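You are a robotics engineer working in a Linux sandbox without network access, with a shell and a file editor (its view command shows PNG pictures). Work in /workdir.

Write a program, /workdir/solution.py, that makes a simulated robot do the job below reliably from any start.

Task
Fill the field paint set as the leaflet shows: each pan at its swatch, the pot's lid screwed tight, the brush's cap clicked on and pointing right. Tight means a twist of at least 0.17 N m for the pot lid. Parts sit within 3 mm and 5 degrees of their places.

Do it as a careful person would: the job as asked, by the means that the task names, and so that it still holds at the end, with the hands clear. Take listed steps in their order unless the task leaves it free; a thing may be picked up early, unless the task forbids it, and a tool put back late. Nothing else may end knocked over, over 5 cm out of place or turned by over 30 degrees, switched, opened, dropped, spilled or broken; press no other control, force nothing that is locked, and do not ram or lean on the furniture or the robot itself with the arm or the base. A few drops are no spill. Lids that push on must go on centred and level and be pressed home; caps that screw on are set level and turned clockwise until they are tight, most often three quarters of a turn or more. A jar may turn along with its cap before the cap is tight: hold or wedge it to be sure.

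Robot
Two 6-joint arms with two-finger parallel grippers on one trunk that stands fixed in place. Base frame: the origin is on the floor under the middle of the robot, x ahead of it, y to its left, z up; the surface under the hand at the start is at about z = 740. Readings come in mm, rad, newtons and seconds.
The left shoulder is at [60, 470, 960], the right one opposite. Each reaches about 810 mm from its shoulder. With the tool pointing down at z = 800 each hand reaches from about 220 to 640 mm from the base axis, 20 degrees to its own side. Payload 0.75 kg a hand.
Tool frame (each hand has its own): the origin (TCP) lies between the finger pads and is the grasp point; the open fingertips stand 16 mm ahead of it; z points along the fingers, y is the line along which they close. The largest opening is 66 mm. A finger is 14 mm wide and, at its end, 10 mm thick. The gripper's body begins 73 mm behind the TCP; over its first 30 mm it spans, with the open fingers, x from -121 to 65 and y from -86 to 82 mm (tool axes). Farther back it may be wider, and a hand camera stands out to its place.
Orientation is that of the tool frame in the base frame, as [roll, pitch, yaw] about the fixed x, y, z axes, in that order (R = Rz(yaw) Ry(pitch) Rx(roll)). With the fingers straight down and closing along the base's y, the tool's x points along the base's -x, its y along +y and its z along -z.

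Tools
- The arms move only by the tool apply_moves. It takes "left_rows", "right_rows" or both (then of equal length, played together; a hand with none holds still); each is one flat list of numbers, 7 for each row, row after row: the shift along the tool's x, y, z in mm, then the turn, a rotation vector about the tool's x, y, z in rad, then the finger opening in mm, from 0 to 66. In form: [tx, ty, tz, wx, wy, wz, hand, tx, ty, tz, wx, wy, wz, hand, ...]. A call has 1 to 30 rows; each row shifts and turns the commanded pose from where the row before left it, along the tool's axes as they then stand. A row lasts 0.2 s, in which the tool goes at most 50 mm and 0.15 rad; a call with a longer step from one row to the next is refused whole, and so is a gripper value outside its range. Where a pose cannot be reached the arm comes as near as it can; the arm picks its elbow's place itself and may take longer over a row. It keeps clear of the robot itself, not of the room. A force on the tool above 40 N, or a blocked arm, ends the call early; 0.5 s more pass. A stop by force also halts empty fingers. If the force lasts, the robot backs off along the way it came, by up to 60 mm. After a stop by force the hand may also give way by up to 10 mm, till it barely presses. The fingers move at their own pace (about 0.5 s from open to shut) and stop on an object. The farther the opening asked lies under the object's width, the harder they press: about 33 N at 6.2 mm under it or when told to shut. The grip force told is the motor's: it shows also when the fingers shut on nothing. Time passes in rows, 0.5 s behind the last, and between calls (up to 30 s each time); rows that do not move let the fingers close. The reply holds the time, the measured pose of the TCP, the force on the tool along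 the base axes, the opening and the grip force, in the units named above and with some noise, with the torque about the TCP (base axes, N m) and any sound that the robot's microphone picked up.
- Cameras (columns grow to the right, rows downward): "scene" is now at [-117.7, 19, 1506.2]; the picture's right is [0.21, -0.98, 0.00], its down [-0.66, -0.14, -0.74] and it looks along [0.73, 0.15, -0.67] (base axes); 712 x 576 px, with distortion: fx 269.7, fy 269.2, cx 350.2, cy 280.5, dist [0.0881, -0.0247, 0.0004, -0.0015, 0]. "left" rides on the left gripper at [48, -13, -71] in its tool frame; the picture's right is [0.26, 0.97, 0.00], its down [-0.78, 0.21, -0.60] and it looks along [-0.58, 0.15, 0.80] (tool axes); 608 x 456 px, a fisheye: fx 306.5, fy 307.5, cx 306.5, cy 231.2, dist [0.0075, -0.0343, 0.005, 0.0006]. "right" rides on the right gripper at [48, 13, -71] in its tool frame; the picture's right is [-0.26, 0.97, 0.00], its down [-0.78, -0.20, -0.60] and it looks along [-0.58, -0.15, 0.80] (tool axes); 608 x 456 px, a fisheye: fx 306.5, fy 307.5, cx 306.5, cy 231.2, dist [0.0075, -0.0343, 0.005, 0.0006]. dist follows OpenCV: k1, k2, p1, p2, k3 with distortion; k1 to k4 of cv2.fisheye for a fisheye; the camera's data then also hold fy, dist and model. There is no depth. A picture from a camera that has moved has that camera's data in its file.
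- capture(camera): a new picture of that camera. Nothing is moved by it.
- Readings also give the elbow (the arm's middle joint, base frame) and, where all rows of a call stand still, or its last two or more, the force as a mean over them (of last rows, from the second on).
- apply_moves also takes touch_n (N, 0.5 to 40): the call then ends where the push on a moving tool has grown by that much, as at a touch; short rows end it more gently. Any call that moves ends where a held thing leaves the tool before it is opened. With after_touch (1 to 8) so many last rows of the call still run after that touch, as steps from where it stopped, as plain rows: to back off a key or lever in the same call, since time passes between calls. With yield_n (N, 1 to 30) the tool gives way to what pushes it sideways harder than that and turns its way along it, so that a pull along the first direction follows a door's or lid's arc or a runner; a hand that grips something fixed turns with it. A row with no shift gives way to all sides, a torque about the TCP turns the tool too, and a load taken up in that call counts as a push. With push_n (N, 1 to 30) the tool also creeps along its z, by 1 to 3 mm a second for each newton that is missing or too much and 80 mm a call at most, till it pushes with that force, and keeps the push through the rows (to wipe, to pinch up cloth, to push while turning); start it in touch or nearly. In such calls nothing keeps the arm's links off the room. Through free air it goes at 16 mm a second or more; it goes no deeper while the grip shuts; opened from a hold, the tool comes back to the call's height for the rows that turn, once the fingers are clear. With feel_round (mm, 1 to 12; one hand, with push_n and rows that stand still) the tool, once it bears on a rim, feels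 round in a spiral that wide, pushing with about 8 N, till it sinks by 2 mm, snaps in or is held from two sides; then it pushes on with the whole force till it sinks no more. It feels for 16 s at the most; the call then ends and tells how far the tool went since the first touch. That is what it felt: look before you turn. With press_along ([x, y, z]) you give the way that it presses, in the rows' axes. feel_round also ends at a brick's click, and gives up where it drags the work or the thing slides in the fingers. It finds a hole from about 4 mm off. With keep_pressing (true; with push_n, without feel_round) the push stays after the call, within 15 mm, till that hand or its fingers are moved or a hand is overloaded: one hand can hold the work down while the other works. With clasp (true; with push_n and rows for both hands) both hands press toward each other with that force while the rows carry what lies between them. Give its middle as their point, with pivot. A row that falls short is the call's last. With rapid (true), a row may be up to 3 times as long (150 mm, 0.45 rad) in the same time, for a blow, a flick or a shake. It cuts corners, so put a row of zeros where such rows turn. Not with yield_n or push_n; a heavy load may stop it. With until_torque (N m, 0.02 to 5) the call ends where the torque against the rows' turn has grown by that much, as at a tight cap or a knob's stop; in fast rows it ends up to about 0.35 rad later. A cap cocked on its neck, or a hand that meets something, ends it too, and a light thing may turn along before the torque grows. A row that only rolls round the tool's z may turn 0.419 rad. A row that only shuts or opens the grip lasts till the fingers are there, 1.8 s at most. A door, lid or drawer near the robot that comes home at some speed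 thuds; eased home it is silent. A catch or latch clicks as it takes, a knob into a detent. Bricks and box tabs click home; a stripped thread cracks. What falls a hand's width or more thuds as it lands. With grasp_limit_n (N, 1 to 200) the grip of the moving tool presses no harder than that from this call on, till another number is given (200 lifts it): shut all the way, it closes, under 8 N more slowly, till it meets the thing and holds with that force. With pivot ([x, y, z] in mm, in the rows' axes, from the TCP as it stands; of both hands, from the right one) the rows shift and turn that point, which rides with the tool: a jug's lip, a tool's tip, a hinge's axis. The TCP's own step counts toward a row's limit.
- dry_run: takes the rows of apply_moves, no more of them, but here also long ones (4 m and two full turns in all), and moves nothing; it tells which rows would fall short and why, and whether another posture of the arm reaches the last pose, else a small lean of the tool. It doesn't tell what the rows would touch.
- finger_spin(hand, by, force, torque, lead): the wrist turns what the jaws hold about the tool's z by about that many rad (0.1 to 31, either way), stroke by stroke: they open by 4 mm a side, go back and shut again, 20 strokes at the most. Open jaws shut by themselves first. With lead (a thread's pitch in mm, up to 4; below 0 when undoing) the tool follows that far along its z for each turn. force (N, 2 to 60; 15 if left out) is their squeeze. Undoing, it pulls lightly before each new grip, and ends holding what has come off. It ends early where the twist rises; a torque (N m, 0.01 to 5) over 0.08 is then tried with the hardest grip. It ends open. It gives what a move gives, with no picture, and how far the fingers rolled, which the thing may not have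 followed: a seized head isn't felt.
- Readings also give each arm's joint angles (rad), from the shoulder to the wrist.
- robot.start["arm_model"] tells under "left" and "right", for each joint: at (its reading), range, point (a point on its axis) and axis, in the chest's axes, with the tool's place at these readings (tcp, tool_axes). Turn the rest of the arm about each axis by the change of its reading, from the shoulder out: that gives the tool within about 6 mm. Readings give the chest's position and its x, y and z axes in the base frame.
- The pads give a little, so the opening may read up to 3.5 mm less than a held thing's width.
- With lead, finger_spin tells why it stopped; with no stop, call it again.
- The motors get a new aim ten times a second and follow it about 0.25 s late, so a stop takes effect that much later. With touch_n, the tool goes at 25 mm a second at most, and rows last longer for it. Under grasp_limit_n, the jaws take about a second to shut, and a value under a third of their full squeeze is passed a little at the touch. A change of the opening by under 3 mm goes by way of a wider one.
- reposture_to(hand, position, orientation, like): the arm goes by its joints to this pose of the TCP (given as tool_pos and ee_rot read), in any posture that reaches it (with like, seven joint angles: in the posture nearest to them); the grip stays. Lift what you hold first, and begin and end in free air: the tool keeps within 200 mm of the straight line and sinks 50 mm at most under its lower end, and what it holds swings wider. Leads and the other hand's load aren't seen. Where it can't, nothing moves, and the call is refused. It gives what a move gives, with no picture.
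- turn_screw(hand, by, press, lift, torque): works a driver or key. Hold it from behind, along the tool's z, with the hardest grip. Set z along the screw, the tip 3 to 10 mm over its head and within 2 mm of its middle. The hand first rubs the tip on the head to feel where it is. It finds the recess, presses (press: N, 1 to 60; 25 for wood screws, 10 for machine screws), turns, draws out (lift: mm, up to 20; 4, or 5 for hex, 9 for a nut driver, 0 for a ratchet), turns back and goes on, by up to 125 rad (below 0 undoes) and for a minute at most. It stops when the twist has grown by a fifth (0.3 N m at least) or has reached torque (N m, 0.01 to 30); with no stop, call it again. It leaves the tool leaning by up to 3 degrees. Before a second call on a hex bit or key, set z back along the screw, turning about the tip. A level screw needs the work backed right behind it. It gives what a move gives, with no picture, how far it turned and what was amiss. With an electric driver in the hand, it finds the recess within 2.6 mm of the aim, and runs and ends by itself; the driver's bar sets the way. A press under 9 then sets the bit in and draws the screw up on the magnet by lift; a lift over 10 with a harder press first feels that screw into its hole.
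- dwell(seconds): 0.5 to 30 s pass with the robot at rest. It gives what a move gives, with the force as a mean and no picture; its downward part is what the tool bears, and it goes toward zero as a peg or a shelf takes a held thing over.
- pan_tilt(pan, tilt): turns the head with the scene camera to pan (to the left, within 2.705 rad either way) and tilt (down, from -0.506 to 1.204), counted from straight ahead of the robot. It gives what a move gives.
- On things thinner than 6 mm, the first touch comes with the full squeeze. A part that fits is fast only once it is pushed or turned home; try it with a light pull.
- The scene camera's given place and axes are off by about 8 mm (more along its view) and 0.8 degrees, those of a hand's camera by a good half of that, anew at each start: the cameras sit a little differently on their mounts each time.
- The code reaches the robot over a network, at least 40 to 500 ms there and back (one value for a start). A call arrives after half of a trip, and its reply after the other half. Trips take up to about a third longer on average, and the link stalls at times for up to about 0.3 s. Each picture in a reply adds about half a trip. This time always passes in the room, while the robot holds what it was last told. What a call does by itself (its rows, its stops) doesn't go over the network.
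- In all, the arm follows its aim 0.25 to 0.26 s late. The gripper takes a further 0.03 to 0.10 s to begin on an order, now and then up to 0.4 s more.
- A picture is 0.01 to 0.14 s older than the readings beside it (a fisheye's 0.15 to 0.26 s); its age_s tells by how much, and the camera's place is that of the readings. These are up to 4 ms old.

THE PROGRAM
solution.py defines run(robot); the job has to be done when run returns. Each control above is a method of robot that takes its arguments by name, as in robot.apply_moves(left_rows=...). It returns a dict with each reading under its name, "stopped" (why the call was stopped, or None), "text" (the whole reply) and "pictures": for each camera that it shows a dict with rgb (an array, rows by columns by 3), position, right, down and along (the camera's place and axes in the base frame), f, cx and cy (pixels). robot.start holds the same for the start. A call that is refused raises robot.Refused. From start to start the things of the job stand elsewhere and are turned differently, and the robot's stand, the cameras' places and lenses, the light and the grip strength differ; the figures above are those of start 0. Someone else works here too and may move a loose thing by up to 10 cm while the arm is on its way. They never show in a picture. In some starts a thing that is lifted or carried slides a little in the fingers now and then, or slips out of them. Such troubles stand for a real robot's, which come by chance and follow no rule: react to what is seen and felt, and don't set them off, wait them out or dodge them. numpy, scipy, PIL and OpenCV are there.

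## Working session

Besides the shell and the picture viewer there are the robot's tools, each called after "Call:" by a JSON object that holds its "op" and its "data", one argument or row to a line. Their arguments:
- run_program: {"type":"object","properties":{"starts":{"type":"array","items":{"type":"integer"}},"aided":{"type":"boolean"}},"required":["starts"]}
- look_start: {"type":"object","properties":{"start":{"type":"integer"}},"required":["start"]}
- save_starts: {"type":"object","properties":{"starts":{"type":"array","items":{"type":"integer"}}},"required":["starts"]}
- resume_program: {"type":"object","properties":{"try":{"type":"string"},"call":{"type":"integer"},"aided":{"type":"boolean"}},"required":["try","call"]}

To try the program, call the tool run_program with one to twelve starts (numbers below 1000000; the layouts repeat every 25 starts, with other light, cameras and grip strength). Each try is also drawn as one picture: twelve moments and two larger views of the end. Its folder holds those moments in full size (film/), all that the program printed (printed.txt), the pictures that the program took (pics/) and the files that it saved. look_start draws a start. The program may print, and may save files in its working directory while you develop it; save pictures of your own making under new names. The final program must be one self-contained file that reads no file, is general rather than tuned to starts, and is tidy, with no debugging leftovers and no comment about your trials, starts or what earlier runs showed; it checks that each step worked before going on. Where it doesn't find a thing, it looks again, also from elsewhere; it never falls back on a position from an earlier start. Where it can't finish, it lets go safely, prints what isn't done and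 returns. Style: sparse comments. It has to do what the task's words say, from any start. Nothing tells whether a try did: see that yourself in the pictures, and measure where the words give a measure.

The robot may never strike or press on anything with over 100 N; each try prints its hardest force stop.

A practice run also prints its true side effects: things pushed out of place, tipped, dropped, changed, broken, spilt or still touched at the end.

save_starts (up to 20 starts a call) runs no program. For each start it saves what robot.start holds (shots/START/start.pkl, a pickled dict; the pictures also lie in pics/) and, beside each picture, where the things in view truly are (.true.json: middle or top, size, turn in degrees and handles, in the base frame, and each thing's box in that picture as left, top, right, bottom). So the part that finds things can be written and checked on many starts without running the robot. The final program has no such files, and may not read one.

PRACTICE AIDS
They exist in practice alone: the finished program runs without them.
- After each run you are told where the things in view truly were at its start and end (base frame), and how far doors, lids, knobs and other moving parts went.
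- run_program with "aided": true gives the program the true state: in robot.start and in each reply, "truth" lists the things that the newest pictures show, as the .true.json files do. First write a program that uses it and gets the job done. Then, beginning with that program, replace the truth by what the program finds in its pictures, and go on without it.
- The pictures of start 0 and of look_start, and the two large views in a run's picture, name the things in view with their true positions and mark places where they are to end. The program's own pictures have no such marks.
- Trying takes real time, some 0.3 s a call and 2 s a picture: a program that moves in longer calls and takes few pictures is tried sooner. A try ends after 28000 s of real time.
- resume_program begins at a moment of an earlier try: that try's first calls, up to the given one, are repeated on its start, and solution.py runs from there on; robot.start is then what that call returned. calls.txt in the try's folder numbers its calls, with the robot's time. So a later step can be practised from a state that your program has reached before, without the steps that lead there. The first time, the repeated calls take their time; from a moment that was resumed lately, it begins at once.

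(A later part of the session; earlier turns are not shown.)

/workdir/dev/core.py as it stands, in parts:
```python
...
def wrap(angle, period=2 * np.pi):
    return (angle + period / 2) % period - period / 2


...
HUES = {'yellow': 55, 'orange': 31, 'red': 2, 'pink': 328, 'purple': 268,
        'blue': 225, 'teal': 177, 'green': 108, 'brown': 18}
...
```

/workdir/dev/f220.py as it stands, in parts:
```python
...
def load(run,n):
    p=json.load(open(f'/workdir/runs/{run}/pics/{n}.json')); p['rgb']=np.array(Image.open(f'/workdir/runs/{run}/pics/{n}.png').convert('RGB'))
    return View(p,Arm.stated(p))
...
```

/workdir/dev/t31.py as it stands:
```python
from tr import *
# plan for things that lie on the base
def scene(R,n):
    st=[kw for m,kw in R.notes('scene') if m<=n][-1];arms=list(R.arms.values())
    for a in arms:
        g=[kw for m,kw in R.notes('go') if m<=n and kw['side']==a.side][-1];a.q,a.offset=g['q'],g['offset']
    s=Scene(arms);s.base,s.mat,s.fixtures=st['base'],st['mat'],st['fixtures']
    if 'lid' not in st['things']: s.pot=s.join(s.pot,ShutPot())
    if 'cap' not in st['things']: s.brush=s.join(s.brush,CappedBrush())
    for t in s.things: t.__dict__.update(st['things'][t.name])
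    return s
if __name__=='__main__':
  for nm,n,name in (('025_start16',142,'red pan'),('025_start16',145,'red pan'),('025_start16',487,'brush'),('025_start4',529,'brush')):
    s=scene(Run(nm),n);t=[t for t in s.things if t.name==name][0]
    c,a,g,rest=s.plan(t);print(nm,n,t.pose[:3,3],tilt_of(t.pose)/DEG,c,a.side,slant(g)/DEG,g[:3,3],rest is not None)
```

```bash
cd /workdir/dev; cp final_038.py ../solution.py; cat /workdir/runs/040_start318/log.txt | cut -c1-220; tail -3 c1.out
```

```text
  3    4s     base [391.2  -16.35 774.84] -99.53 2.19 0.96 596
 13   17s fingers 1.00
 13   19s residual 2.12
 13   19s calib 4 [ 0.   -0.44  0.51  1.85  0.16  6.09]
 24   35s fingers 1.00
 24   37s residual 2.76
 24   37s calib 5 [-0.85  0.05 -0.34  1.99  1.48  2.53]
 24   39s missing ['yellow pan', 'orange pan', 'red pan', 'pink pan', 'purple pan', 'blue pan', 'teal pan', 'green pan', 'brown pan', 'eraser', 'mixing plate', 'pot', 'lid']
 24   40s missing ['yellow pan', 'orange pan', 'red pan', 'pink pan', 'purple pan', 'blue pan', 'teal pan', 'green pan', 'eraser', 'mixing plate', 'pot', 'lid']
 24   42s missing ['orange pan', 'red pan', 'pink pan', 'blue pan', 'green pan', 'eraser', 'mixing plate', 'pot', 'lid']
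 24   43s missing ['orange pan', 'red pan', 'pink pan', 'blue pan', 'green pan', 'eraser', 'mixing plate', 'pot', 'lid']
 24   44s missing ['orange pan', 'red pan', 'pink pan', 'blue pan', 'green pan', 'eraser', 'mixing plate', 'pot', 'lid']
 24   46s missing ['orange pan', 'red pan', 'pink pan', 'blue pan', 'green pan', 'eraser', 'mixing plate', 'pot', 'lid']
 24   47s missing ['orange pan', 'red pan', 'pink pan', 'blue pan', 'green pan', 'eraser', 'mixing plate', 'pot', 'lid']
 24   49s missing ['red pan', 'pink pan', 'blue pan', 'eraser', 'mixing plate', 'pot', 'lid']
 24   50s missing ['red pan', 'blue pan', 'eraser', 'mixing plate', 'pot', 'lid']
 24   51s missing ['red pan', 'blue pan', 'eraser', 'mixing plate', 'pot', 'lid']
 27   62s missing ['blue pan', 'eraser', 'pot', 'lid']
 29   65s missing ['blue pan', 'eraser', 'pot', 'lid']
 31   69s missing ['eraser', 'pot', 'lid']
 33   73s missing ['eraser', 'pot', 'lid']
 35   76s missing ['eraser', 'pot', 'lid']
 37   80s missing ['eraser', 'pot', 'lid']
 40   85s missing ['eraser', 'lid']
 42   88s missing []
 42   88s == yellow pan
 42   94s   plan yellow pan right 42.14 lean 45.00 skew 0.22 [ 347.9  -159.95]
 44   98s     spot yellow pan [587.02   1.62 758.35] 96.39 0.24 0.98 1.00
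 44  102s   plan yellow pan left 28.34 lean 45.00 skew 0.22 [491.9  152.05]
 47  108s     spot yellow pan [587.27   2.14 758.78] 96.30 0.19 1.00 1.00
 47  111s   plan yellow pan left 25.23 lean 45.00 skew 0.22 [491.9  152.05]
 49  114s     at grip [ 0.9  -0.85  0.35] -0.88 [-6.3  3.9  3. ]
 50  114s     width 28.80 30.00
 52  117s     held [-1.37 -0.33 -0.66] [-0.23 -0.35 -1.24] 0.83 1.00 52
 52  117s   set down yellow pan [491.9  152.05 757.5 ] 67.50
 59  124s     spot yellow pan [492.48 148.16 758.06] 68.43 0.49 1.00 1.00
 59  124s == yellow pan
 59  125s   plan yellow pan left 2.99 lean 8.00 skew 0.00 None
 61  127s     spot yellow pan [492.56 148.45 757.63] 68.52 0.10 1.00 1.00
 61  128s   plan yellow pan left 0.99 lean 8.00 skew 0.00 None
 63  129s     at grip [-1.36  1.   -1.27] 1.07 [ 1.3 -1.2  1.4]
 64  130s     width 28.90 30.00
 66  133s     held [ 0.02 -0.02 -0.15] [ 0.15 -4.22  0.37] 0.97 1.00 66
 68  135s     held [-0.01  0.05 -0.01] [0.01 0.1  0.08] 0.83 1.00 68
 68  136s     base [389.66 -15.02 768.65] -92.89 0.19 1.00 356
 69  137s     aim [ 1.2  -0.8   1.78] [-0.24 -0.32  0.16]
 70  138s     dip [3.71 3.13 2.74] [ 3.1 -2.4 11.2] 7.88
 71  140s     dip [3.8  3.26 2.73] [ 1.4 -1.   8.9] 7.86
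 71  140s     deeper 3
 72  143s     dip [2.08 1.41 2.87] [ 1.1 -2.2 -1.6] 8.04
 73  145s     dip [ 1.35  0.34 -0.34] [ 6.  -8.1  5.6] 4.90
 74  149s     dip [-1.02 -1.32 -0.43] [ 5.3 -7.   7.4] 4.74
 78  153s     base [389.07 -12.84 768.48] -92.15 0.14 0.99 494
 78  153s   sits yellow pan [-0.07 -0.39  0.04] [ 0.04 -0.11  0.1 ] 1.00 1.00 78
 78  153s Traceback (most recent call last):
  File "solution.py", line 2268, in run
    f(Spy(robot))
    ~^^^^^^^^^^^^
  File "solution.py", line 2187, in run
    job.fill()
    ~~~~~~~~^^
  File "solution.py", line 2327, in fill
    raise RuntimeError('enough')
RuntimeError: enough

 78  153s end
028_start121 4765
028_start122 5271
028_start123 5734
```

```bash
cd /workdir/runs; paste <(sed -n 41,64p 039_start318/calls.txt) <(sed -n 41,64p 040_start318/calls.txt); ls 040_start318/pics/*.png | sed 's/.*\///;s/.png//;s/_left/L/;s/_right/R/' | sort -n | tr '\n' ' '; cat /workdir/dev/c1.out | tail -3; pgrep -af c1.py
```

```text
41 121.6 s apply_moves	41 119.7 s apply_moves
42 121.8 s capture	42 119.9 s capture
43 131.2 s apply_moves	43 131.4 s apply_moves
44 137.3 s apply_moves	44 131.6 s capture
45 137.5 s capture	45 141.2 s apply_moves
46 141.2 s apply_moves	46 147.4 s apply_moves
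47 143.3 s apply_moves	47 147.6 s capture
48 144.6 s apply_moves	48 152.4 s apply_moves
49 146.9 s apply_moves	49 154.5 s apply_moves
50 147.1 s capture	50 155.8 s apply_moves
51 149.7 s apply_moves	51 158.2 s apply_moves
52 151.0 s apply_moves	52 158.4 s capture
53 153.2 s apply_moves	53 162.3 s apply_moves
54 156.9 s apply_moves	54 164.7 s apply_moves
55 157.1 s capture	55 166.0 s apply_moves
56 159.7 s apply_moves	56 167.3 s apply_moves
57 159.9 s capture	57 168.8 s apply_moves
58 162.9 s apply_moves	58 170.3 s apply_moves
59 163.1 s capture	59 170.4 s capture
60 166.2 s apply_moves	60 174.2 s apply_moves
61 166.4 s capture	61 174.4 s capture
62 170.7 s apply_moves	62 176.9 s apply_moves
63 170.8 s capture	63 179.0 s apply_moves
64 174.4 s apply_moves	64 180.3 s apply_moves
000L 000R 000_scene 004L 006L 009L 011L 014L 016L 020R 023R 026R 028R 031R 035L 038L 040L 044L 046L 049L 053R 055R 058R 062L 068L 076L 079L 084L 087L 098L 028_start121 4765
028_start122 5271
028_start123 5734
```

```bash
cd /workdir/dev; export OMP_NUM_THREADS=1 OPENBLAS_NUM_THREADS=1; cat c1.out | head -40 | tr '\n' ';'; ls -la colours.pkl; cd ../runs; grep -h -o "TROUBLE.*" 02[5-9]*/log.txt 03*/log.txt | sed 's/(.*//' | cut -c1-110 | sed 's/\(yellow\|orange\|red\|pink\|purple\|blue\|teal\|green\|brown\) pan/pan/' | sort | uniq -c | sort -rn; grep -l "slipped\|left the\|lost" 0*/log.txt | tr '\n' ' '
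```

```text
028_start100 414;028_start103 843;028_start104 1269;028_start108 1800;028_start113 2277;028_start116 2843;028_start118 3306;028_start119 3730;028_start120 4217;028_start121 4765;028_start122 5271;028_start123 5734;-rw-r--r-- 1 agent agent 962359 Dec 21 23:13 colours.pkl
     13 TROUBLE the right hand cannot reach [ 593. -272.  782.]
     12 TROUBLE no way was found to bring the brush to its place
      6 TROUBLE no way was found to bring the pan to its place
      4 TROUBLE the cap was not seen in line with the brush
      2 TROUBLE the left arm was stopped: stopped in row 8 
      2 TROUBLE the fingers did not get down beside the pan
      2 TROUBLE the cap was not seen in the groove
      1 TROUBLE the mixing plate was not found
010_start9/log.txt 016_start3/log.txt 021_start4/log.txt 023_start3/log.txt 026_start111/log.txt 026_start117/log.txt 
```

```bash
cd /workdir/runs; grep -H "slipped\|left the\|lost\|STOPPED" 0*/log.txt | cut -c1-230 | tail -30; df -h /workdir | tail -1; for d in 0[23]*; do echo -n "$d:$(ls $d/pics/*.png 2>/dev/null | wc -l) "; done
```

```text
025_start3/log.txt:340 1245s STOPPED apply_moves stopped in row 20 (right hand): the torque grew by the amount asked; the commanded pose is now the measured one
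025_start4/log.txt:405 1566s STOPPED apply_moves stopped in row 20 (right hand): the torque grew by the amount asked; the commanded pose is now the measured one
025_start8/log.txt:367 1387s STOPPED apply_moves stopped in row 20 (right hand): the torque grew by the amount asked; the commanded pose is now the measured one
026_start101/log.txt:551 2019s STOPPED apply_moves stopped in row 21 (right hand): the torque grew by the amount asked; the commanded pose is now the measured one
026_start102/log.txt:394 1666s STOPPED apply_moves stopped in row 25 (right hand): the torque grew by the amount asked; the commanded pose is now the measured one
026_start105/log.txt:377 1631s STOPPED apply_moves stopped in row 22 (right hand): the torque grew by the amount asked; the commanded pose is now the measured one
026_start107/log.txt:361 1471s STOPPED apply_moves stopped in row 20 (right hand): the torque grew by the amount asked; the commanded pose is now the measured one
026_start109/log.txt:378 1578s STOPPED apply_moves stopped in row 20 (right hand): the torque grew by the amount asked; the commanded pose is now the measured one
026_start110/log.txt:371 1652s STOPPED apply_moves stopped in row 21 (right hand): the torque grew by the amount asked; the commanded pose is now the measured one
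026_start111/log.txt:302 1322s STOPPED apply_moves stopped in row 8 (left hand): the held thing left the tool; the commanded pose is now the measured one
026_start111/log.txt:302 1322s   TROUBLE the left arm was stopped: stopped in row 8 (left hand): the held thing left the tool; the commanded pose is now the measured one
026_start111/log.txt:384 1638s STOPPED apply_moves stopped in row 21 (right hand): the torque grew by the amount asked; the commanded pose is now the measured one
026_start112/log.txt:377 1610s STOPPED apply_moves stopped in row 23 (right hand): the torque grew by the amount asked; the commanded pose is now the measured one
026_start114/log.txt:376 1598s STOPPED apply_moves stopped in row 27 (right hand): the torque grew by the amount asked; the commanded pose is now the measured one
026_start115/log.txt:343 1499s STOPPED apply_moves stopped in row 21 (right hand): the torque grew by the amount asked; the commanded pose is now the measured one
026_start117/log.txt:393 1571s STOPPED apply_moves stopped in row 8 (left hand): the held thing left the tool; the commanded pose is now the measured one
026_start117/log.txt:393 1571s   TROUBLE the left arm was stopped: stopped in row 8 (left hand): the held thing left the tool; the commanded pose is now the measured one
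026_start117/log.txt:473 1855s STOPPED apply_moves stopped in row 23 (right hand): the torque grew by the amount asked; the commanded pose is now the measured one
028_start100/log.txt:402 1354s STOPPED apply_moves stopped in row 21 (left hand): the torque grew by the amount asked; the commanded pose is now the measured one
028_start103/log.txt:334 1018s STOPPED apply_moves stopped in row 22 (right hand): the torque grew by the amount asked; the commanded pose is now the measured one
028_start104/log.txt:414 1262s STOPPED apply_moves stopped in row 21 (right hand): the torque grew by the amount asked; the commanded pose is now the measured one
028_start108/log.txt:354 1083s STOPPED apply_moves stopped in row 22 (right hand): the torque grew by the amount asked; the commanded pose is now the measured one
028_start113/log.txt:337 1030s STOPPED apply_moves stopped in row 22 (right hand): the torque grew by the amount asked; the commanded pose is now the measured one
028_start116/log.txt:400 1185s STOPPED apply_moves stopped in row 21 (right hand): the torque grew by the amount asked; the commanded pose is now the measured one
028_start118/log.txt:410 1190s STOPPED apply_moves stopped in row 21 (right hand): the torque grew by the amount asked; the commanded pose is now the measured one
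028_start119/log.txt:307  936s STOPPED apply_moves stopped in row 21 (right hand): the torque grew by the amount asked; the commanded pose is now the measured one
028_start121/log.txt:433 1374s STOPPED apply_moves stopped in row 20 (right hand): the torque grew by the amount asked; the commanded pose is now the measured one
028_start122/log.txt:392 1270s STOPPED apply_moves stopped in row 21 (right hand): the torque grew by the amount asked; the commanded pose is now the measured one
028_start123/log.txt:373 1174s STOPPED apply_moves stopped in row 21 (right hand): the torque grew by the amount asked; the commanded pose is now the measured one
034_start245/log.txt: 97  289s STOPPED apply_moves stopped in row 1 (left hand): the force on the tool passed its limit at 40 N (the readings are from after the stop); the commanded pose is now the measured one
/dev/vda        252G  5.1G   77G   7% /
020_start8:0 021_start0:0 021_start3:0 021_start4:0 021_start8:0 022_start0:0 023_start0:0 023_start13:0 023_start16:0 023_start3:0 023_start4:0 023_start8:0 024_start0:0 024_start13:0 024_start4:0 025_start0:0 025_start13:0 025_start16:0 025_start18:0 025_start24:0 025_start3:0 025_start4:0 025_start8:0 026_start101:0 026_start102:0 026_start105:0 026_start106:0 026_start107:0 026_start109:0 026_start110:0 026_start111:0 026_start112:0 026_start114:0 026_start115:0 026_start117:0 027_start101:11 028_start100:111 028_start103:100 028_start104:120 028_start108:107 028_start113:102 028_start116:123 028_start118:122 028_start119:92 028_start120:102 028_start121:115 028_start122:112 028_start123:105 029_start1:3 030_start200:120 030_start201:106 030_start202:104 030_start203:98 030_start204:108 030_start205:118 030_start206:106 030_start207:112 030_start208:108 030_start209:114 030_start219:97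 030_start224:104 031_start210:107 031_start211:103 031_start212:107 031_start213:98 031_start214:105 031_start215:108 031_start216:109 031_start217:107 031_start218:107 031_start220:560 031_start221:103 031_start222:103 032_start220:1 033_start220:2 034_start104:33 034_start107:34 034_start108:35 034_start111:33 034_start220:51 034_start245:41 035_start104:40 035_start107:49 035_start108:39 035_start111:37 035_start220:56 035_start245:65 036_start245:3 037_start120:37 037_start123:38 037_start220:48 037_start245:37 038_start300:112 038_start301:107 038_start302:104 038_start303:103 038_start304:107 038_start305:140 038_start306:104 038_start307:108 038_start308:107 038_start319:100 038_start320:105 038_start323:114 039_start309:103 039_start310:872 039_start311:117 039_start312:102 039_start313:121 039_start314:102 039_start315:114 039_start316:105 039_start317:133 039_start318:677 039_start321:104 039_start322:106 
```

```bash
cd /workdir/runs; grep -H "left the tool" 0*/log.txt | grep STOPPED | cut -c1-90; for r in 026_start111 026_start117; do grep -B7 -A14 "STOPPED.*left the" $r/log.txt | cut -c1-150; echo; done; grep -H "slipped" 0*/log.txt | cut -c1-140
```

```text
016_start3/log.txt:135  420s STOPPED apply_moves stopped in row 3 (left hand): the held th
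023_start3/log.txt:360 1188s STOPPED apply_moves stopped in row 19 (left hand): the held t
023_start3/log.txt:387 1296s STOPPED apply_moves stopped in row 13 (left hand): the held t
023_start3/log.txt:440 1523s STOPPED apply_moves stopped in row 13 (left hand): the held t
023_start3/log.txt:467 1646s STOPPED apply_moves stopped in row 14 (left hand): the held t
023_start3/log.txt:523 1873s STOPPED apply_moves stopped in row 19 (left hand): the held t
026_start111/log.txt:302 1322s STOPPED apply_moves stopped in row 8 (left hand): the held 
026_start117/log.txt:393 1571s STOPPED apply_moves stopped in row 8 (left hand): the held 
293 1294s == mixing plate
293 1294s   plan mixing plate left 3.16 lean 8.00 skew 0.00 None
296 1308s     spot mixing plate [329.99 304.06 752.99] 128.58 8.05 1.00 1.00
296 1309s   plan mixing plate left 1.56 lean 8.00 skew 0.00 None
298 1312s     at grip [-0.5   0.47  0.08] -0.14 [ 1.1 -1.1  2. ]
299 1313s     width 47.10 48.00
301 1319s     held [ 0.18  0.04 -0.1 ] [-0.04 -0.18  0.01] 0.84 0.92 301
302 1322s STOPPED apply_moves stopped in row 8 (left hand): the held thing left the tool; the commanded pose is now the measured one
302 1322s   TROUBLE the left arm was stopped: stopped in row 8 (left hand): the held thing left the tool; the commanded pose is now the measured one
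304 1324s == mixing plate
304 1324s   seek mixing plate
306 1330s     base [383.63  -1.96 769.47] -89.08 0.49 0.77 678
306 1331s   plan mixing plate left 2.94 lean 8.00 skew 0.00 None
308 1338s     spot mixing plate [329.61 308.38 752.57] 135.12 7.80 1.00 1.00
308 1338s   plan mixing plate left 1.58 lean 8.00 skew 0.00 None
310 1343s     at grip [-0.31  0.61  0.05] -0.13 [ 0.7 -0.5  1.9]
311 1346s     width 47.00 48.00
313 1353s     held [-0.07  0.03 -0.03] [-0.04 -0.15 -0.14] 0.85 0.92 313
315 1363s     held [-0.02  0.07 -0.06] [-0.03 -0.03 -0.15] 0.78 0.92 315
315 1364s     base [383.71  -6.68 769.04] -89.07 0.23 0.89 485
316 1367s     aim [ 0.73 -1.97  0.18] [-0.43 -0.12  0.14]
317 1369s     aim [-0.41  0.47  0.56] [ 0.09 -0.16 -0.09]

385 1535s     width 46.90 48.00
387 1542s     held [0.   0.02 0.06] [ 0.08 -0.11 -0.08] 0.89 0.91 387
389 1554s     held [-0.17  0.07  5.85] [ 0.31 -0.63  0.27] 0.88 0.94 389
389 1554s     base [379.58  -3.37 768.89] -88.29 0.08 0.84 478
390 1557s     aim [-0.64  1.12 -1.63] [-0.05 -0.04 -0.01]
391 1560s     dip [2.26 2.07 0.73] [-2.6  3.   0.1] 9.45
392 1565s     dip [ 0.36  1.02 -0.79] [ 4.  -5.1 -1.5] 7.94
393 1571s STOPPED apply_moves stopped in row 8 (left hand): the held thing left the tool; the commanded pose is now the measured one
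393 1571s   TROUBLE the left arm was stopped: stopped in row 8 (left hand): the held thing left the tool; the commanded pose is now the measured one
395 1575s == mixing plate
395 1575s   seek mixing plate
397 1583s     base [376.37  -2.95 768.67] -87.02 0.23 0.84 552
397 1584s   plan mixing plate left 5.14 lean 0.28 skew 0.00 None
399 1592s     base [375.47  -3.03 768.82] -86.97 0.33 0.86 679
399 1592s     spot mixing plate [345.11  54.11 770.58] 92.91 0.41 0.98 1.00
399 1592s   plan mixing plate left 2.74 lean 0.41 skew 0.00 None
401 1596s     at grip [-0.36  0.28 -0.49] 0.49 [ 1.6 -0.7  1.3]
402 1598s     width 46.80 48.00
404 1606s     held [ 0.05  0.03 -0.05] [ 0.02 -0.15 -0.07] 0.90 0.91 404
406 1611s     held [ 0.02 -0.04 -0.01] [-0.   -0.05 -0.05] 0.90 0.90 406
406 1611s     base [374.79  -2.33 769.01] -87.14 0.30 0.91 504
407 1615s     aim [ 0.07  1.12 -1.03] [0.24 0.04 0.24]

021_start4/log.txt: 50  265s   TROUBLE the pot slipped from the hand
```

```bash
cd /workdir/dev; export OMP_NUM_THREADS=1 OPENBLAS_NUM_THREADS=1; cat > c3.py <<'EOF'
from draw import *
rows=pickle.load(open('colours.pkl','rb'))
key=np.array([r[0][-3:]+r[2][0] for r in rows]);kind=np.array([r[3] for r in rows]);idx=np.array([r[4] for r in rows])
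X=np.array([r[5:] for r in rows],float);C,ptp,F,br,dist,up=X[:,:3],X[:,3],X[:,4:7],X[:,7],X[:,8],X[:,9]
ok=ptp<25
def hsv(C): return cv2.cvtColor(np.float32(C[None]/255),cv2.COLOR_RGB2HSV)[0]
H=hsv(C)
if __name__=='__main__':
  for k in sorted(set(key)):
    m=(key==k)&ok
    f=F[m]/F[m][:,1:2]
    def h(i,kd): 
        s=m&(idx==i)&(kind==kd)&(C.max(1)<250)
        return np.median(wrap(H[s,0]-list(HUES.values())[i],360))+list(HUES.values())[i] if s.any() else np.nan
    print(k,'fing R/G %.3f±%.3f B/G %.3f±%.3f'%(np.median(f[:,0]),f[:,0].std(),np.median(f[:,2]),f[:,2].std()),'pan',np.array([h(i,'pan') for i in range(9)]).round(),'sw',np.array([h(i,'swatch') for i in (0,1,2,8)]).round())
EOF
python3 c3.py
```

```text
100l fing R/G 1.102±0.025 B/G 0.927±0.016 pan [ 51.  27.   3. 335. 270. 230. 178. 103.  18.] sw [52. 31.  4. 18.]
100r fing R/G 1.061±0.029 B/G 0.969±0.016 pan [ nan  30.  nan 333. 267. 228. 180. 104.  19.] sw [nan nan  3. 18.]
103l fing R/G 1.033±0.023 B/G 0.970±0.025 pan [ 53.  29.   3. 328. 266. 229. 181. 108.  14.] sw [54. 32.  3. 18.]
103r fing R/G 1.048±0.012 B/G 0.909±0.015 pan [ 53.  29.   4. 336. 269. 227. 176. 104.  20.] sw [54. 32.  4. 19.]
104l fing R/G 1.143±0.040 B/G 0.857±0.024 pan [ nan  29.   4. 337. 275. 229. 173. 101.  18.] sw [nan 32.  4. 19.]
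104r fing R/G 1.091±0.020 B/G 0.837±0.028 pan [ 53.  29.   4. 339. 274. 228. 171. 101.  20.] sw [54. 32.  5. 20.]
108l fing R/G 1.100±0.029 B/G 0.893±0.015 pan [ 51.  28.   4. 332. 272. 229. 175. 102.  15.] sw [51. 31.  4. 18.]
108r fing R/G 1.095±0.016 B/G 0.917±0.021 pan [ 51.  28.   4. 337. 271. 229. 177. 102.  18.] sw [51. 31.  4. 18.]
113l fing R/G 1.100±0.019 B/G 0.867±0.014 pan [ 51.  27.   4. 337. 274. 229. 171. 100.  18.] sw [55. 32.  4. 19.]
113r fing R/G 1.073±0.014 B/G 0.878±0.022 pan [ 52.  29.   5. 337. 272. 227. 173. 101.  20.] sw [53. 32.  5. 20.]
116l fing R/G 1.103±0.024 B/G 0.884±0.020 pan [ 51.  28.   4. 336. 272. 229. 175. 102.  17.] sw [52. 31.  4. 18.]
116r fing R/G 1.074±0.014 B/G 0.915±0.016 pan [ 51.  27.   4. 336. 271. 228. 176. 102.  19.] sw [40. 31.  4. 19.]
118l fing R/G 1.067±0.022 B/G 0.929±0.019 pan [ 52.  28.   3. 330. 269. 229. 178. 105.  16.] sw [53. 32.  4. 18.]
118r fing R/G 1.045±0.017 B/G 0.932±0.014 pan [ 53.  29.   4. 334. 268. 228. 177. 104.  19.] sw [54. 32.  4. 19.]
119l fing R/G 1.077±0.015 B/G 0.868±0.004 pan [ 52.  30.   4. 332. 272. 228. 174. 103.  nan] sw [58. 35.  4. 20.]
119r fing R/G 1.083±0.020 B/G 0.894±0.026 pan [ 52.  30.   4. 335. 272. 228. 174. 102.  20.] sw [52. 31.  4. 20.]
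120l fing R/G 1.029±0.023 B/G 0.941±0.020 pan [ 54.  30.   3. 329. 265. 228. 179. 107.  18.] sw [55. 33.  3. 19.]
120r fing R/G 1.056±0.023 B/G 0.947±0.019 pan [ 52.  28.   3. 332. 268. 228. 178. 104.  19.] sw [54. 32.  3. 18.]
121l fing R/G 1.000±0.016 B/G 1.020±0.020 pan [ 56.  29.   2. 321. 264. 229. 183. 116.  13.] sw [57. 34.  2. 17.]
121r fing R/G 1.075±0.016 B/G 0.976±0.016 pan [ 52.  28.   3. 332. 268. 229. 180. 104.  17.] sw [54. 32.  3. 17.]
122l fing R/G 1.081±0.019 B/G 0.957±0.019 pan [ 52.  28.   2. 332. 267. 229. 180. 105.  15.] sw [53. 31.  3. 17.]
122r fing R/G 1.000±0.015 B/G 1.000±0.016 pan [ 56.  32.   3. 327. 263. 228. 181. 107.  19.] sw [56. 34.  3. 19.]
123l fing R/G 1.106±0.023 B/G 0.837±0.021 pan [ 51.  31.   5. 334. 274. 229. 171. 101.  18.] sw [51. 31.  5. 20.]
123r fing R/G 1.083±0.027 B/G 0.870±0.029 pan [ 56.  29.   5. 340. 275. 228. 173. 100.  20.] sw [58. 33.  5. 20.]
```

```bash
cd /workdir/dev; export OMP_NUM_THREADS=1 OPENBLAS_NUM_THREADS=1; cat > c4.py <<'EOF'
from draw import *
import json
out=[]
for d in sorted(glob.glob('/workdir/runs/03[0189]_*')):
  for side in ('left','right'):
    fs=sorted(glob.glob(f'{d}/pics/*_{side}.png'),key=lambda f:int(f.split('/')[-1].split('_')[0]))[:6]
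    ims=np.array([cv2.imread(f)[:,:,::-1] for f in fs],float)
    m=(ims.max((0,3))<110)&(ims.max(3).min(0)>12)
    r=np.array([im[m].mean(0) for im in ims]); r=r/r[:,1:2]
    out.append((r[1:,0].mean(),r[1:,2].mean(),d[-3:]+side[0],r[:,0],r[:,2]))
out.sort(key=lambda o:o[0])
for o in out[:5]+out[-10:]: print('%.3f %.3f'%o[:2],*o[2:])
print(np.percentile([o[0] for o in out],(0,5,25,50,75,95,100)),np.percentile([o[1] for o in out],(0,5,25,50,75,95,100)))
out.sort(key=lambda o:o[1])
for o in out[:4]+out[-4:]: print('%.3f %.3f'%o[:2],*o[2:])
EOF
python3 c4.py
```

```text
0.949 0.966 211r [0.94 0.94 0.95 0.95 0.95 0.95] [0.98 0.98 0.96 0.96 0.96 0.96]
0.956 0.982 300l [0.94 0.95 0.95 0.96 0.96 0.96] [1.   0.97 0.98 0.99 0.99 0.98]
0.972 1.009 214r [0.97 0.96 0.97 0.98 0.98 0.97] [1.02 1.02 1.01 1.   1.   1.01]
0.976 0.980 300r [0.97 0.97 0.98 0.98 0.98 0.98] [1.   0.99 0.98 0.98 0.98 0.97]
0.976 0.967 322l [0.96 0.98 0.97 0.97 0.98 0.98] [1.   0.96 0.97 0.98 0.97 0.95]
1.119 0.899 304l [1.1  1.12 1.12 1.11 1.11 1.13] [0.93 0.89 0.89 0.92 0.91 0.88]
1.122 0.919 209l [1.09 1.12 1.12 1.12 1.11 1.13] [0.95 0.92 0.92 0.93 0.92 0.91]
1.124 0.887 220r [1.11 1.11 1.14 1.12 1.12 1.12] [0.9  0.9  0.87 0.89 0.89 0.89]
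1.125 0.856 301l [1.1  1.13 1.12 1.12 1.12 1.13] [0.89 0.85 0.85 0.87 0.87 0.84]
1.133 0.877 316r [1.12 1.11 1.14 1.12 1.14 1.14] [0.87 0.9  0.86 0.89 0.86 0.87]
1.173 0.881 215l [1.16 1.17 1.17 1.17 1.17 1.18] [0.91 0.88 0.88 0.9  0.88 0.87]
1.180 0.853 306r [1.17 1.16 1.19 1.18 1.19 1.18] [0.86 0.87 0.84 0.85 0.84 0.85]
1.190 0.885 307l [1.17 1.19 1.19 1.18 1.18 1.21] [0.91 0.88 0.88 0.91 0.89 0.87]
1.256 0.836 317l [1.23 1.26 1.25 1.25 1.24 1.28] [0.87 0.83 0.84 0.85 0.84 0.82]
1.282 0.768 220l [1.25 1.28 1.28 1.28 1.27 1.29] [0.8  0.76 0.76 0.79 0.78 0.76]
[0.95 0.99 1.03 1.07 1.09 1.14 1.28] [0.77 0.87 0.9  0.92 0.95 0.99 1.01]
1.282 0.768 220l [1.25 1.28 1.28 1.28 1.27 1.29] [0.8  0.76 0.76 0.79 0.78 0.76]
1.256 0.836 317l [1.23 1.26 1.25 1.25 1.24 1.28] [0.87 0.83 0.84 0.85 0.84 0.82]
1.180 0.853 306r [1.17 1.16 1.19 1.18 1.19 1.18] [0.86 0.87 0.84 0.85 0.84 0.85]
1.125 0.856 301l [1.1  1.13 1.12 1.12 1.12 1.13] [0.89 0.85 0.85 0.87 0.87 0.84]
0.991 0.992 217l [0.98 0.99 0.99 0.99 0.99 1.  ] [1.01 0.99 0.99 1.   1.   0.98]
1.023 0.992 205l [1.01 1.02 1.01 1.03 1.02 1.03] [1.01 0.99 1.   1.   0.99 0.99]
1.002 1.005 303r [1.   0.99 1.   1.   1.01 1.01] [1.01 1.02 1.   1.01 1.   1.  ]
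0.972 1.009 214r [0.97 0.96 0.97 0.98 0.98 0.97] [1.02 1.02 1.01 1.   1.   1.01]
```

```bash
cd /workdir/dev; export OMP_NUM_THREADS=1 OPENBLAS_NUM_THREADS=1; cat > c5.py <<'EOF'
from c3 import *
cast={k:np.median(F[key==k]/F[key==k][:,1:2],0) for k in set(key)}
G=np.array([np.array([1.07,1,0.91])/cast[k] for k in key]);G/=G.min(1,keepdims=True)
B=np.minimum(C*G,255);HB=hsv(B)
for i,(nm,h0) in enumerate(HUES.items()):
  for kd in ('pan','swatch'):
    for lab,s in (('steep',up>0.65),('flat',up<=0.65)):
        m=ok&(idx==i)&(kind==kd)&s
        P=(0,1,10,50,90,99,100)
        if kd=='pan' or i in(0,1,2,8): print(nm[:6].ljust(6),kd[:3],lab[:2],m.sum(),'h',(np.percentile(wrap(HB[m,0]-h0,360),P)+h0).round(),'s',np.percentile(HB[m,1],(0,1,10,50,99)),'v',np.percentile(HB[m,2]/br[m],(0,1,10,50,90,99,100)))
EOF
python3 c5.py
```

```text
yellow pan st 126 h [25. 26. 51. 52. 57. 60. 62.] s [0.11 0.53 0.71 0.96 1.  ] v [0.48 0.51 0.82 1.02 1.14 1.3  1.32]
yellow pan fl 73 h [51. 51. 52. 54. 60. 61. 63.] s [0.51 0.55 0.69 0.84 1.  ] v [0.88 0.89 0.94 1.08 1.2  1.33 1.43]
yellow swa st 160 h [48. 51. 52. 53. 60. 60. 61.] s [0.56 0.63 0.73 1.   1.  ] v [0.47 0.74 0.91 1.06 1.17 1.3  1.31]
yellow swa fl 106 h [42. 51. 52. 55. 60. 62. 62.] s [0.06 0.14 0.67 0.88 1.  ] v [0.22 0.3  0.99 1.11 1.21 1.29 1.31]
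orange pan st 132 h [25. 26. 27. 29. 32. 36. 36.] s [0.08 0.58 0.7  0.87 0.96] v [0.79 0.8  0.88 1.04 1.17 1.29 1.32]
orange pan fl 71 h [27. 27. 28. 30. 34. 37. 38.] s [0.57 0.57 0.66 0.82 0.93] v [0.89 0.91 0.96 1.09 1.18 1.29 1.29]
orange swa st 185 h [30. 30. 31. 32. 35. 40. 44.] s [0.6  0.64 0.74 0.97 1.  ] v [0.74 0.8  0.9  1.04 1.16 1.3  1.3 ]
orange swa fl 90 h [24. 30. 32. 33. 36. 41. 43.] s [0.07 0.07 0.67 0.85 0.99] v [0.2  0.21 1.   1.09 1.2  1.28 1.29]
red    pan st 148 h [-21. -20.   3.   4.   4.   4.   4.] s [0.65 0.66 0.76 0.84 0.88] v [0.51 0.54 0.76 0.97 1.16 1.3  1.39]
red    pan fl 59 h [2. 2. 3. 4. 4. 4. 5.] s [0.5  0.6  0.71 0.83 0.86] v [0.69 0.73 0.81 1.07 1.21 1.27 1.29]
red    swa st 181 h [3. 3. 3. 4. 5. 5. 5.] s [0.75 0.79 0.83 0.89 0.94] v [0.68 0.69 0.81 1.02 1.15 1.28 1.36]
red    swa fl 113 h [ 3.  3.  3.  4.  5. 38. 44.] s [0.04 0.07 0.81 0.87 0.92] v [0.19 0.24 0.95 1.07 1.19 1.29 1.33]
pink   pan st 163 h [270. 271. 328. 334. 337. 338. 339.] s [0.47 0.49 0.54 0.63 0.66] v [0.26 0.3  0.88 1.04 1.2  1.38 1.4 ]
pink   pan fl 54 h [317. 320. 326. 331. 335. 337. 337.] s [0.27 0.32 0.46 0.57 0.65] v [0.87 0.89 1.   1.11 1.23 1.31 1.33]
purple pan st 232 h [227. 230. 268. 270. 271. 272. 390.] s [0.18 0.57 0.61 0.66 0.69] v [0.31 0.43 0.55 0.73 0.86 0.96 1.  ]
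purple pan fl 58 h [266. 267. 268. 270. 271. 272. 272.] s [0.48 0.51 0.61 0.66 0.68] v [0.59 0.59 0.69 0.78 0.89 0.98 1.01]
blue   pan st 186 h [170. 219. 227. 228. 229. 231. 231.] s [0.56 0.6  0.69 0.74 0.78] v [0.28 0.56 0.65 0.82 0.98 1.11 1.2 ]
blue   pan fl 59 h [227. 227. 227. 228. 230. 231. 232.] s [0.44 0.5  0.58 0.73 0.76] v [0.74 0.76 0.86 1.02 1.13 1.19 1.2 ]
teal   pan st 227 h [ 28. 122. 174. 176. 177. 178. 179.] s [0.11 0.64 0.72 0.8  0.86] v [0.37 0.42 0.58 0.72 0.88 1.02 1.06]
teal   pan fl 85 h [170. 171. 175. 176. 177. 180. 180.] s [0.38 0.42 0.46 0.81 0.87] v [0.68 0.7  0.74 0.9  1.01 1.13 1.16]
green  pan st 256 h [ 21.  37. 102. 103. 105. 105. 106.] s [0.07 0.13 0.62 0.73 0.78] v [0.17 0.25 0.52 0.65 0.83 0.93 0.99]
green  pan fl 114 h [ 99.  99. 101. 103. 105. 109. 111.] s [0.33 0.35 0.39 0.74 0.77] v [0.52 0.63 0.68 0.8  0.98 1.1  1.17]
brown  pan st 261 h [16. 16. 17. 19. 20. 35. 58.] s [0.06 0.09 0.54 0.65 0.7 ] v [0.19 0.19 0.43 0.57 0.69 0.77 0.78]
brown  pan fl 81 h [ 6. 13. 16. 19. 20. 20. 20.] s [0.21 0.26 0.36 0.66 0.69] v [0.45 0.48 0.53 0.6  0.78 0.96 1.01]
brown  swa st 251 h [18. 18. 18. 19. 20. 20. 20.] s [0.69 0.69 0.71 0.73 0.8 ] v [0.33 0.34 0.43 0.52 0.65 0.75 0.79]
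brown  swa fl 93 h [18. 18. 18. 19. 20. 20. 20.] s [0.65 0.66 0.68 0.7  0.73] v [0.49 0.51 0.54 0.61 0.68 0.76 0.79]
```

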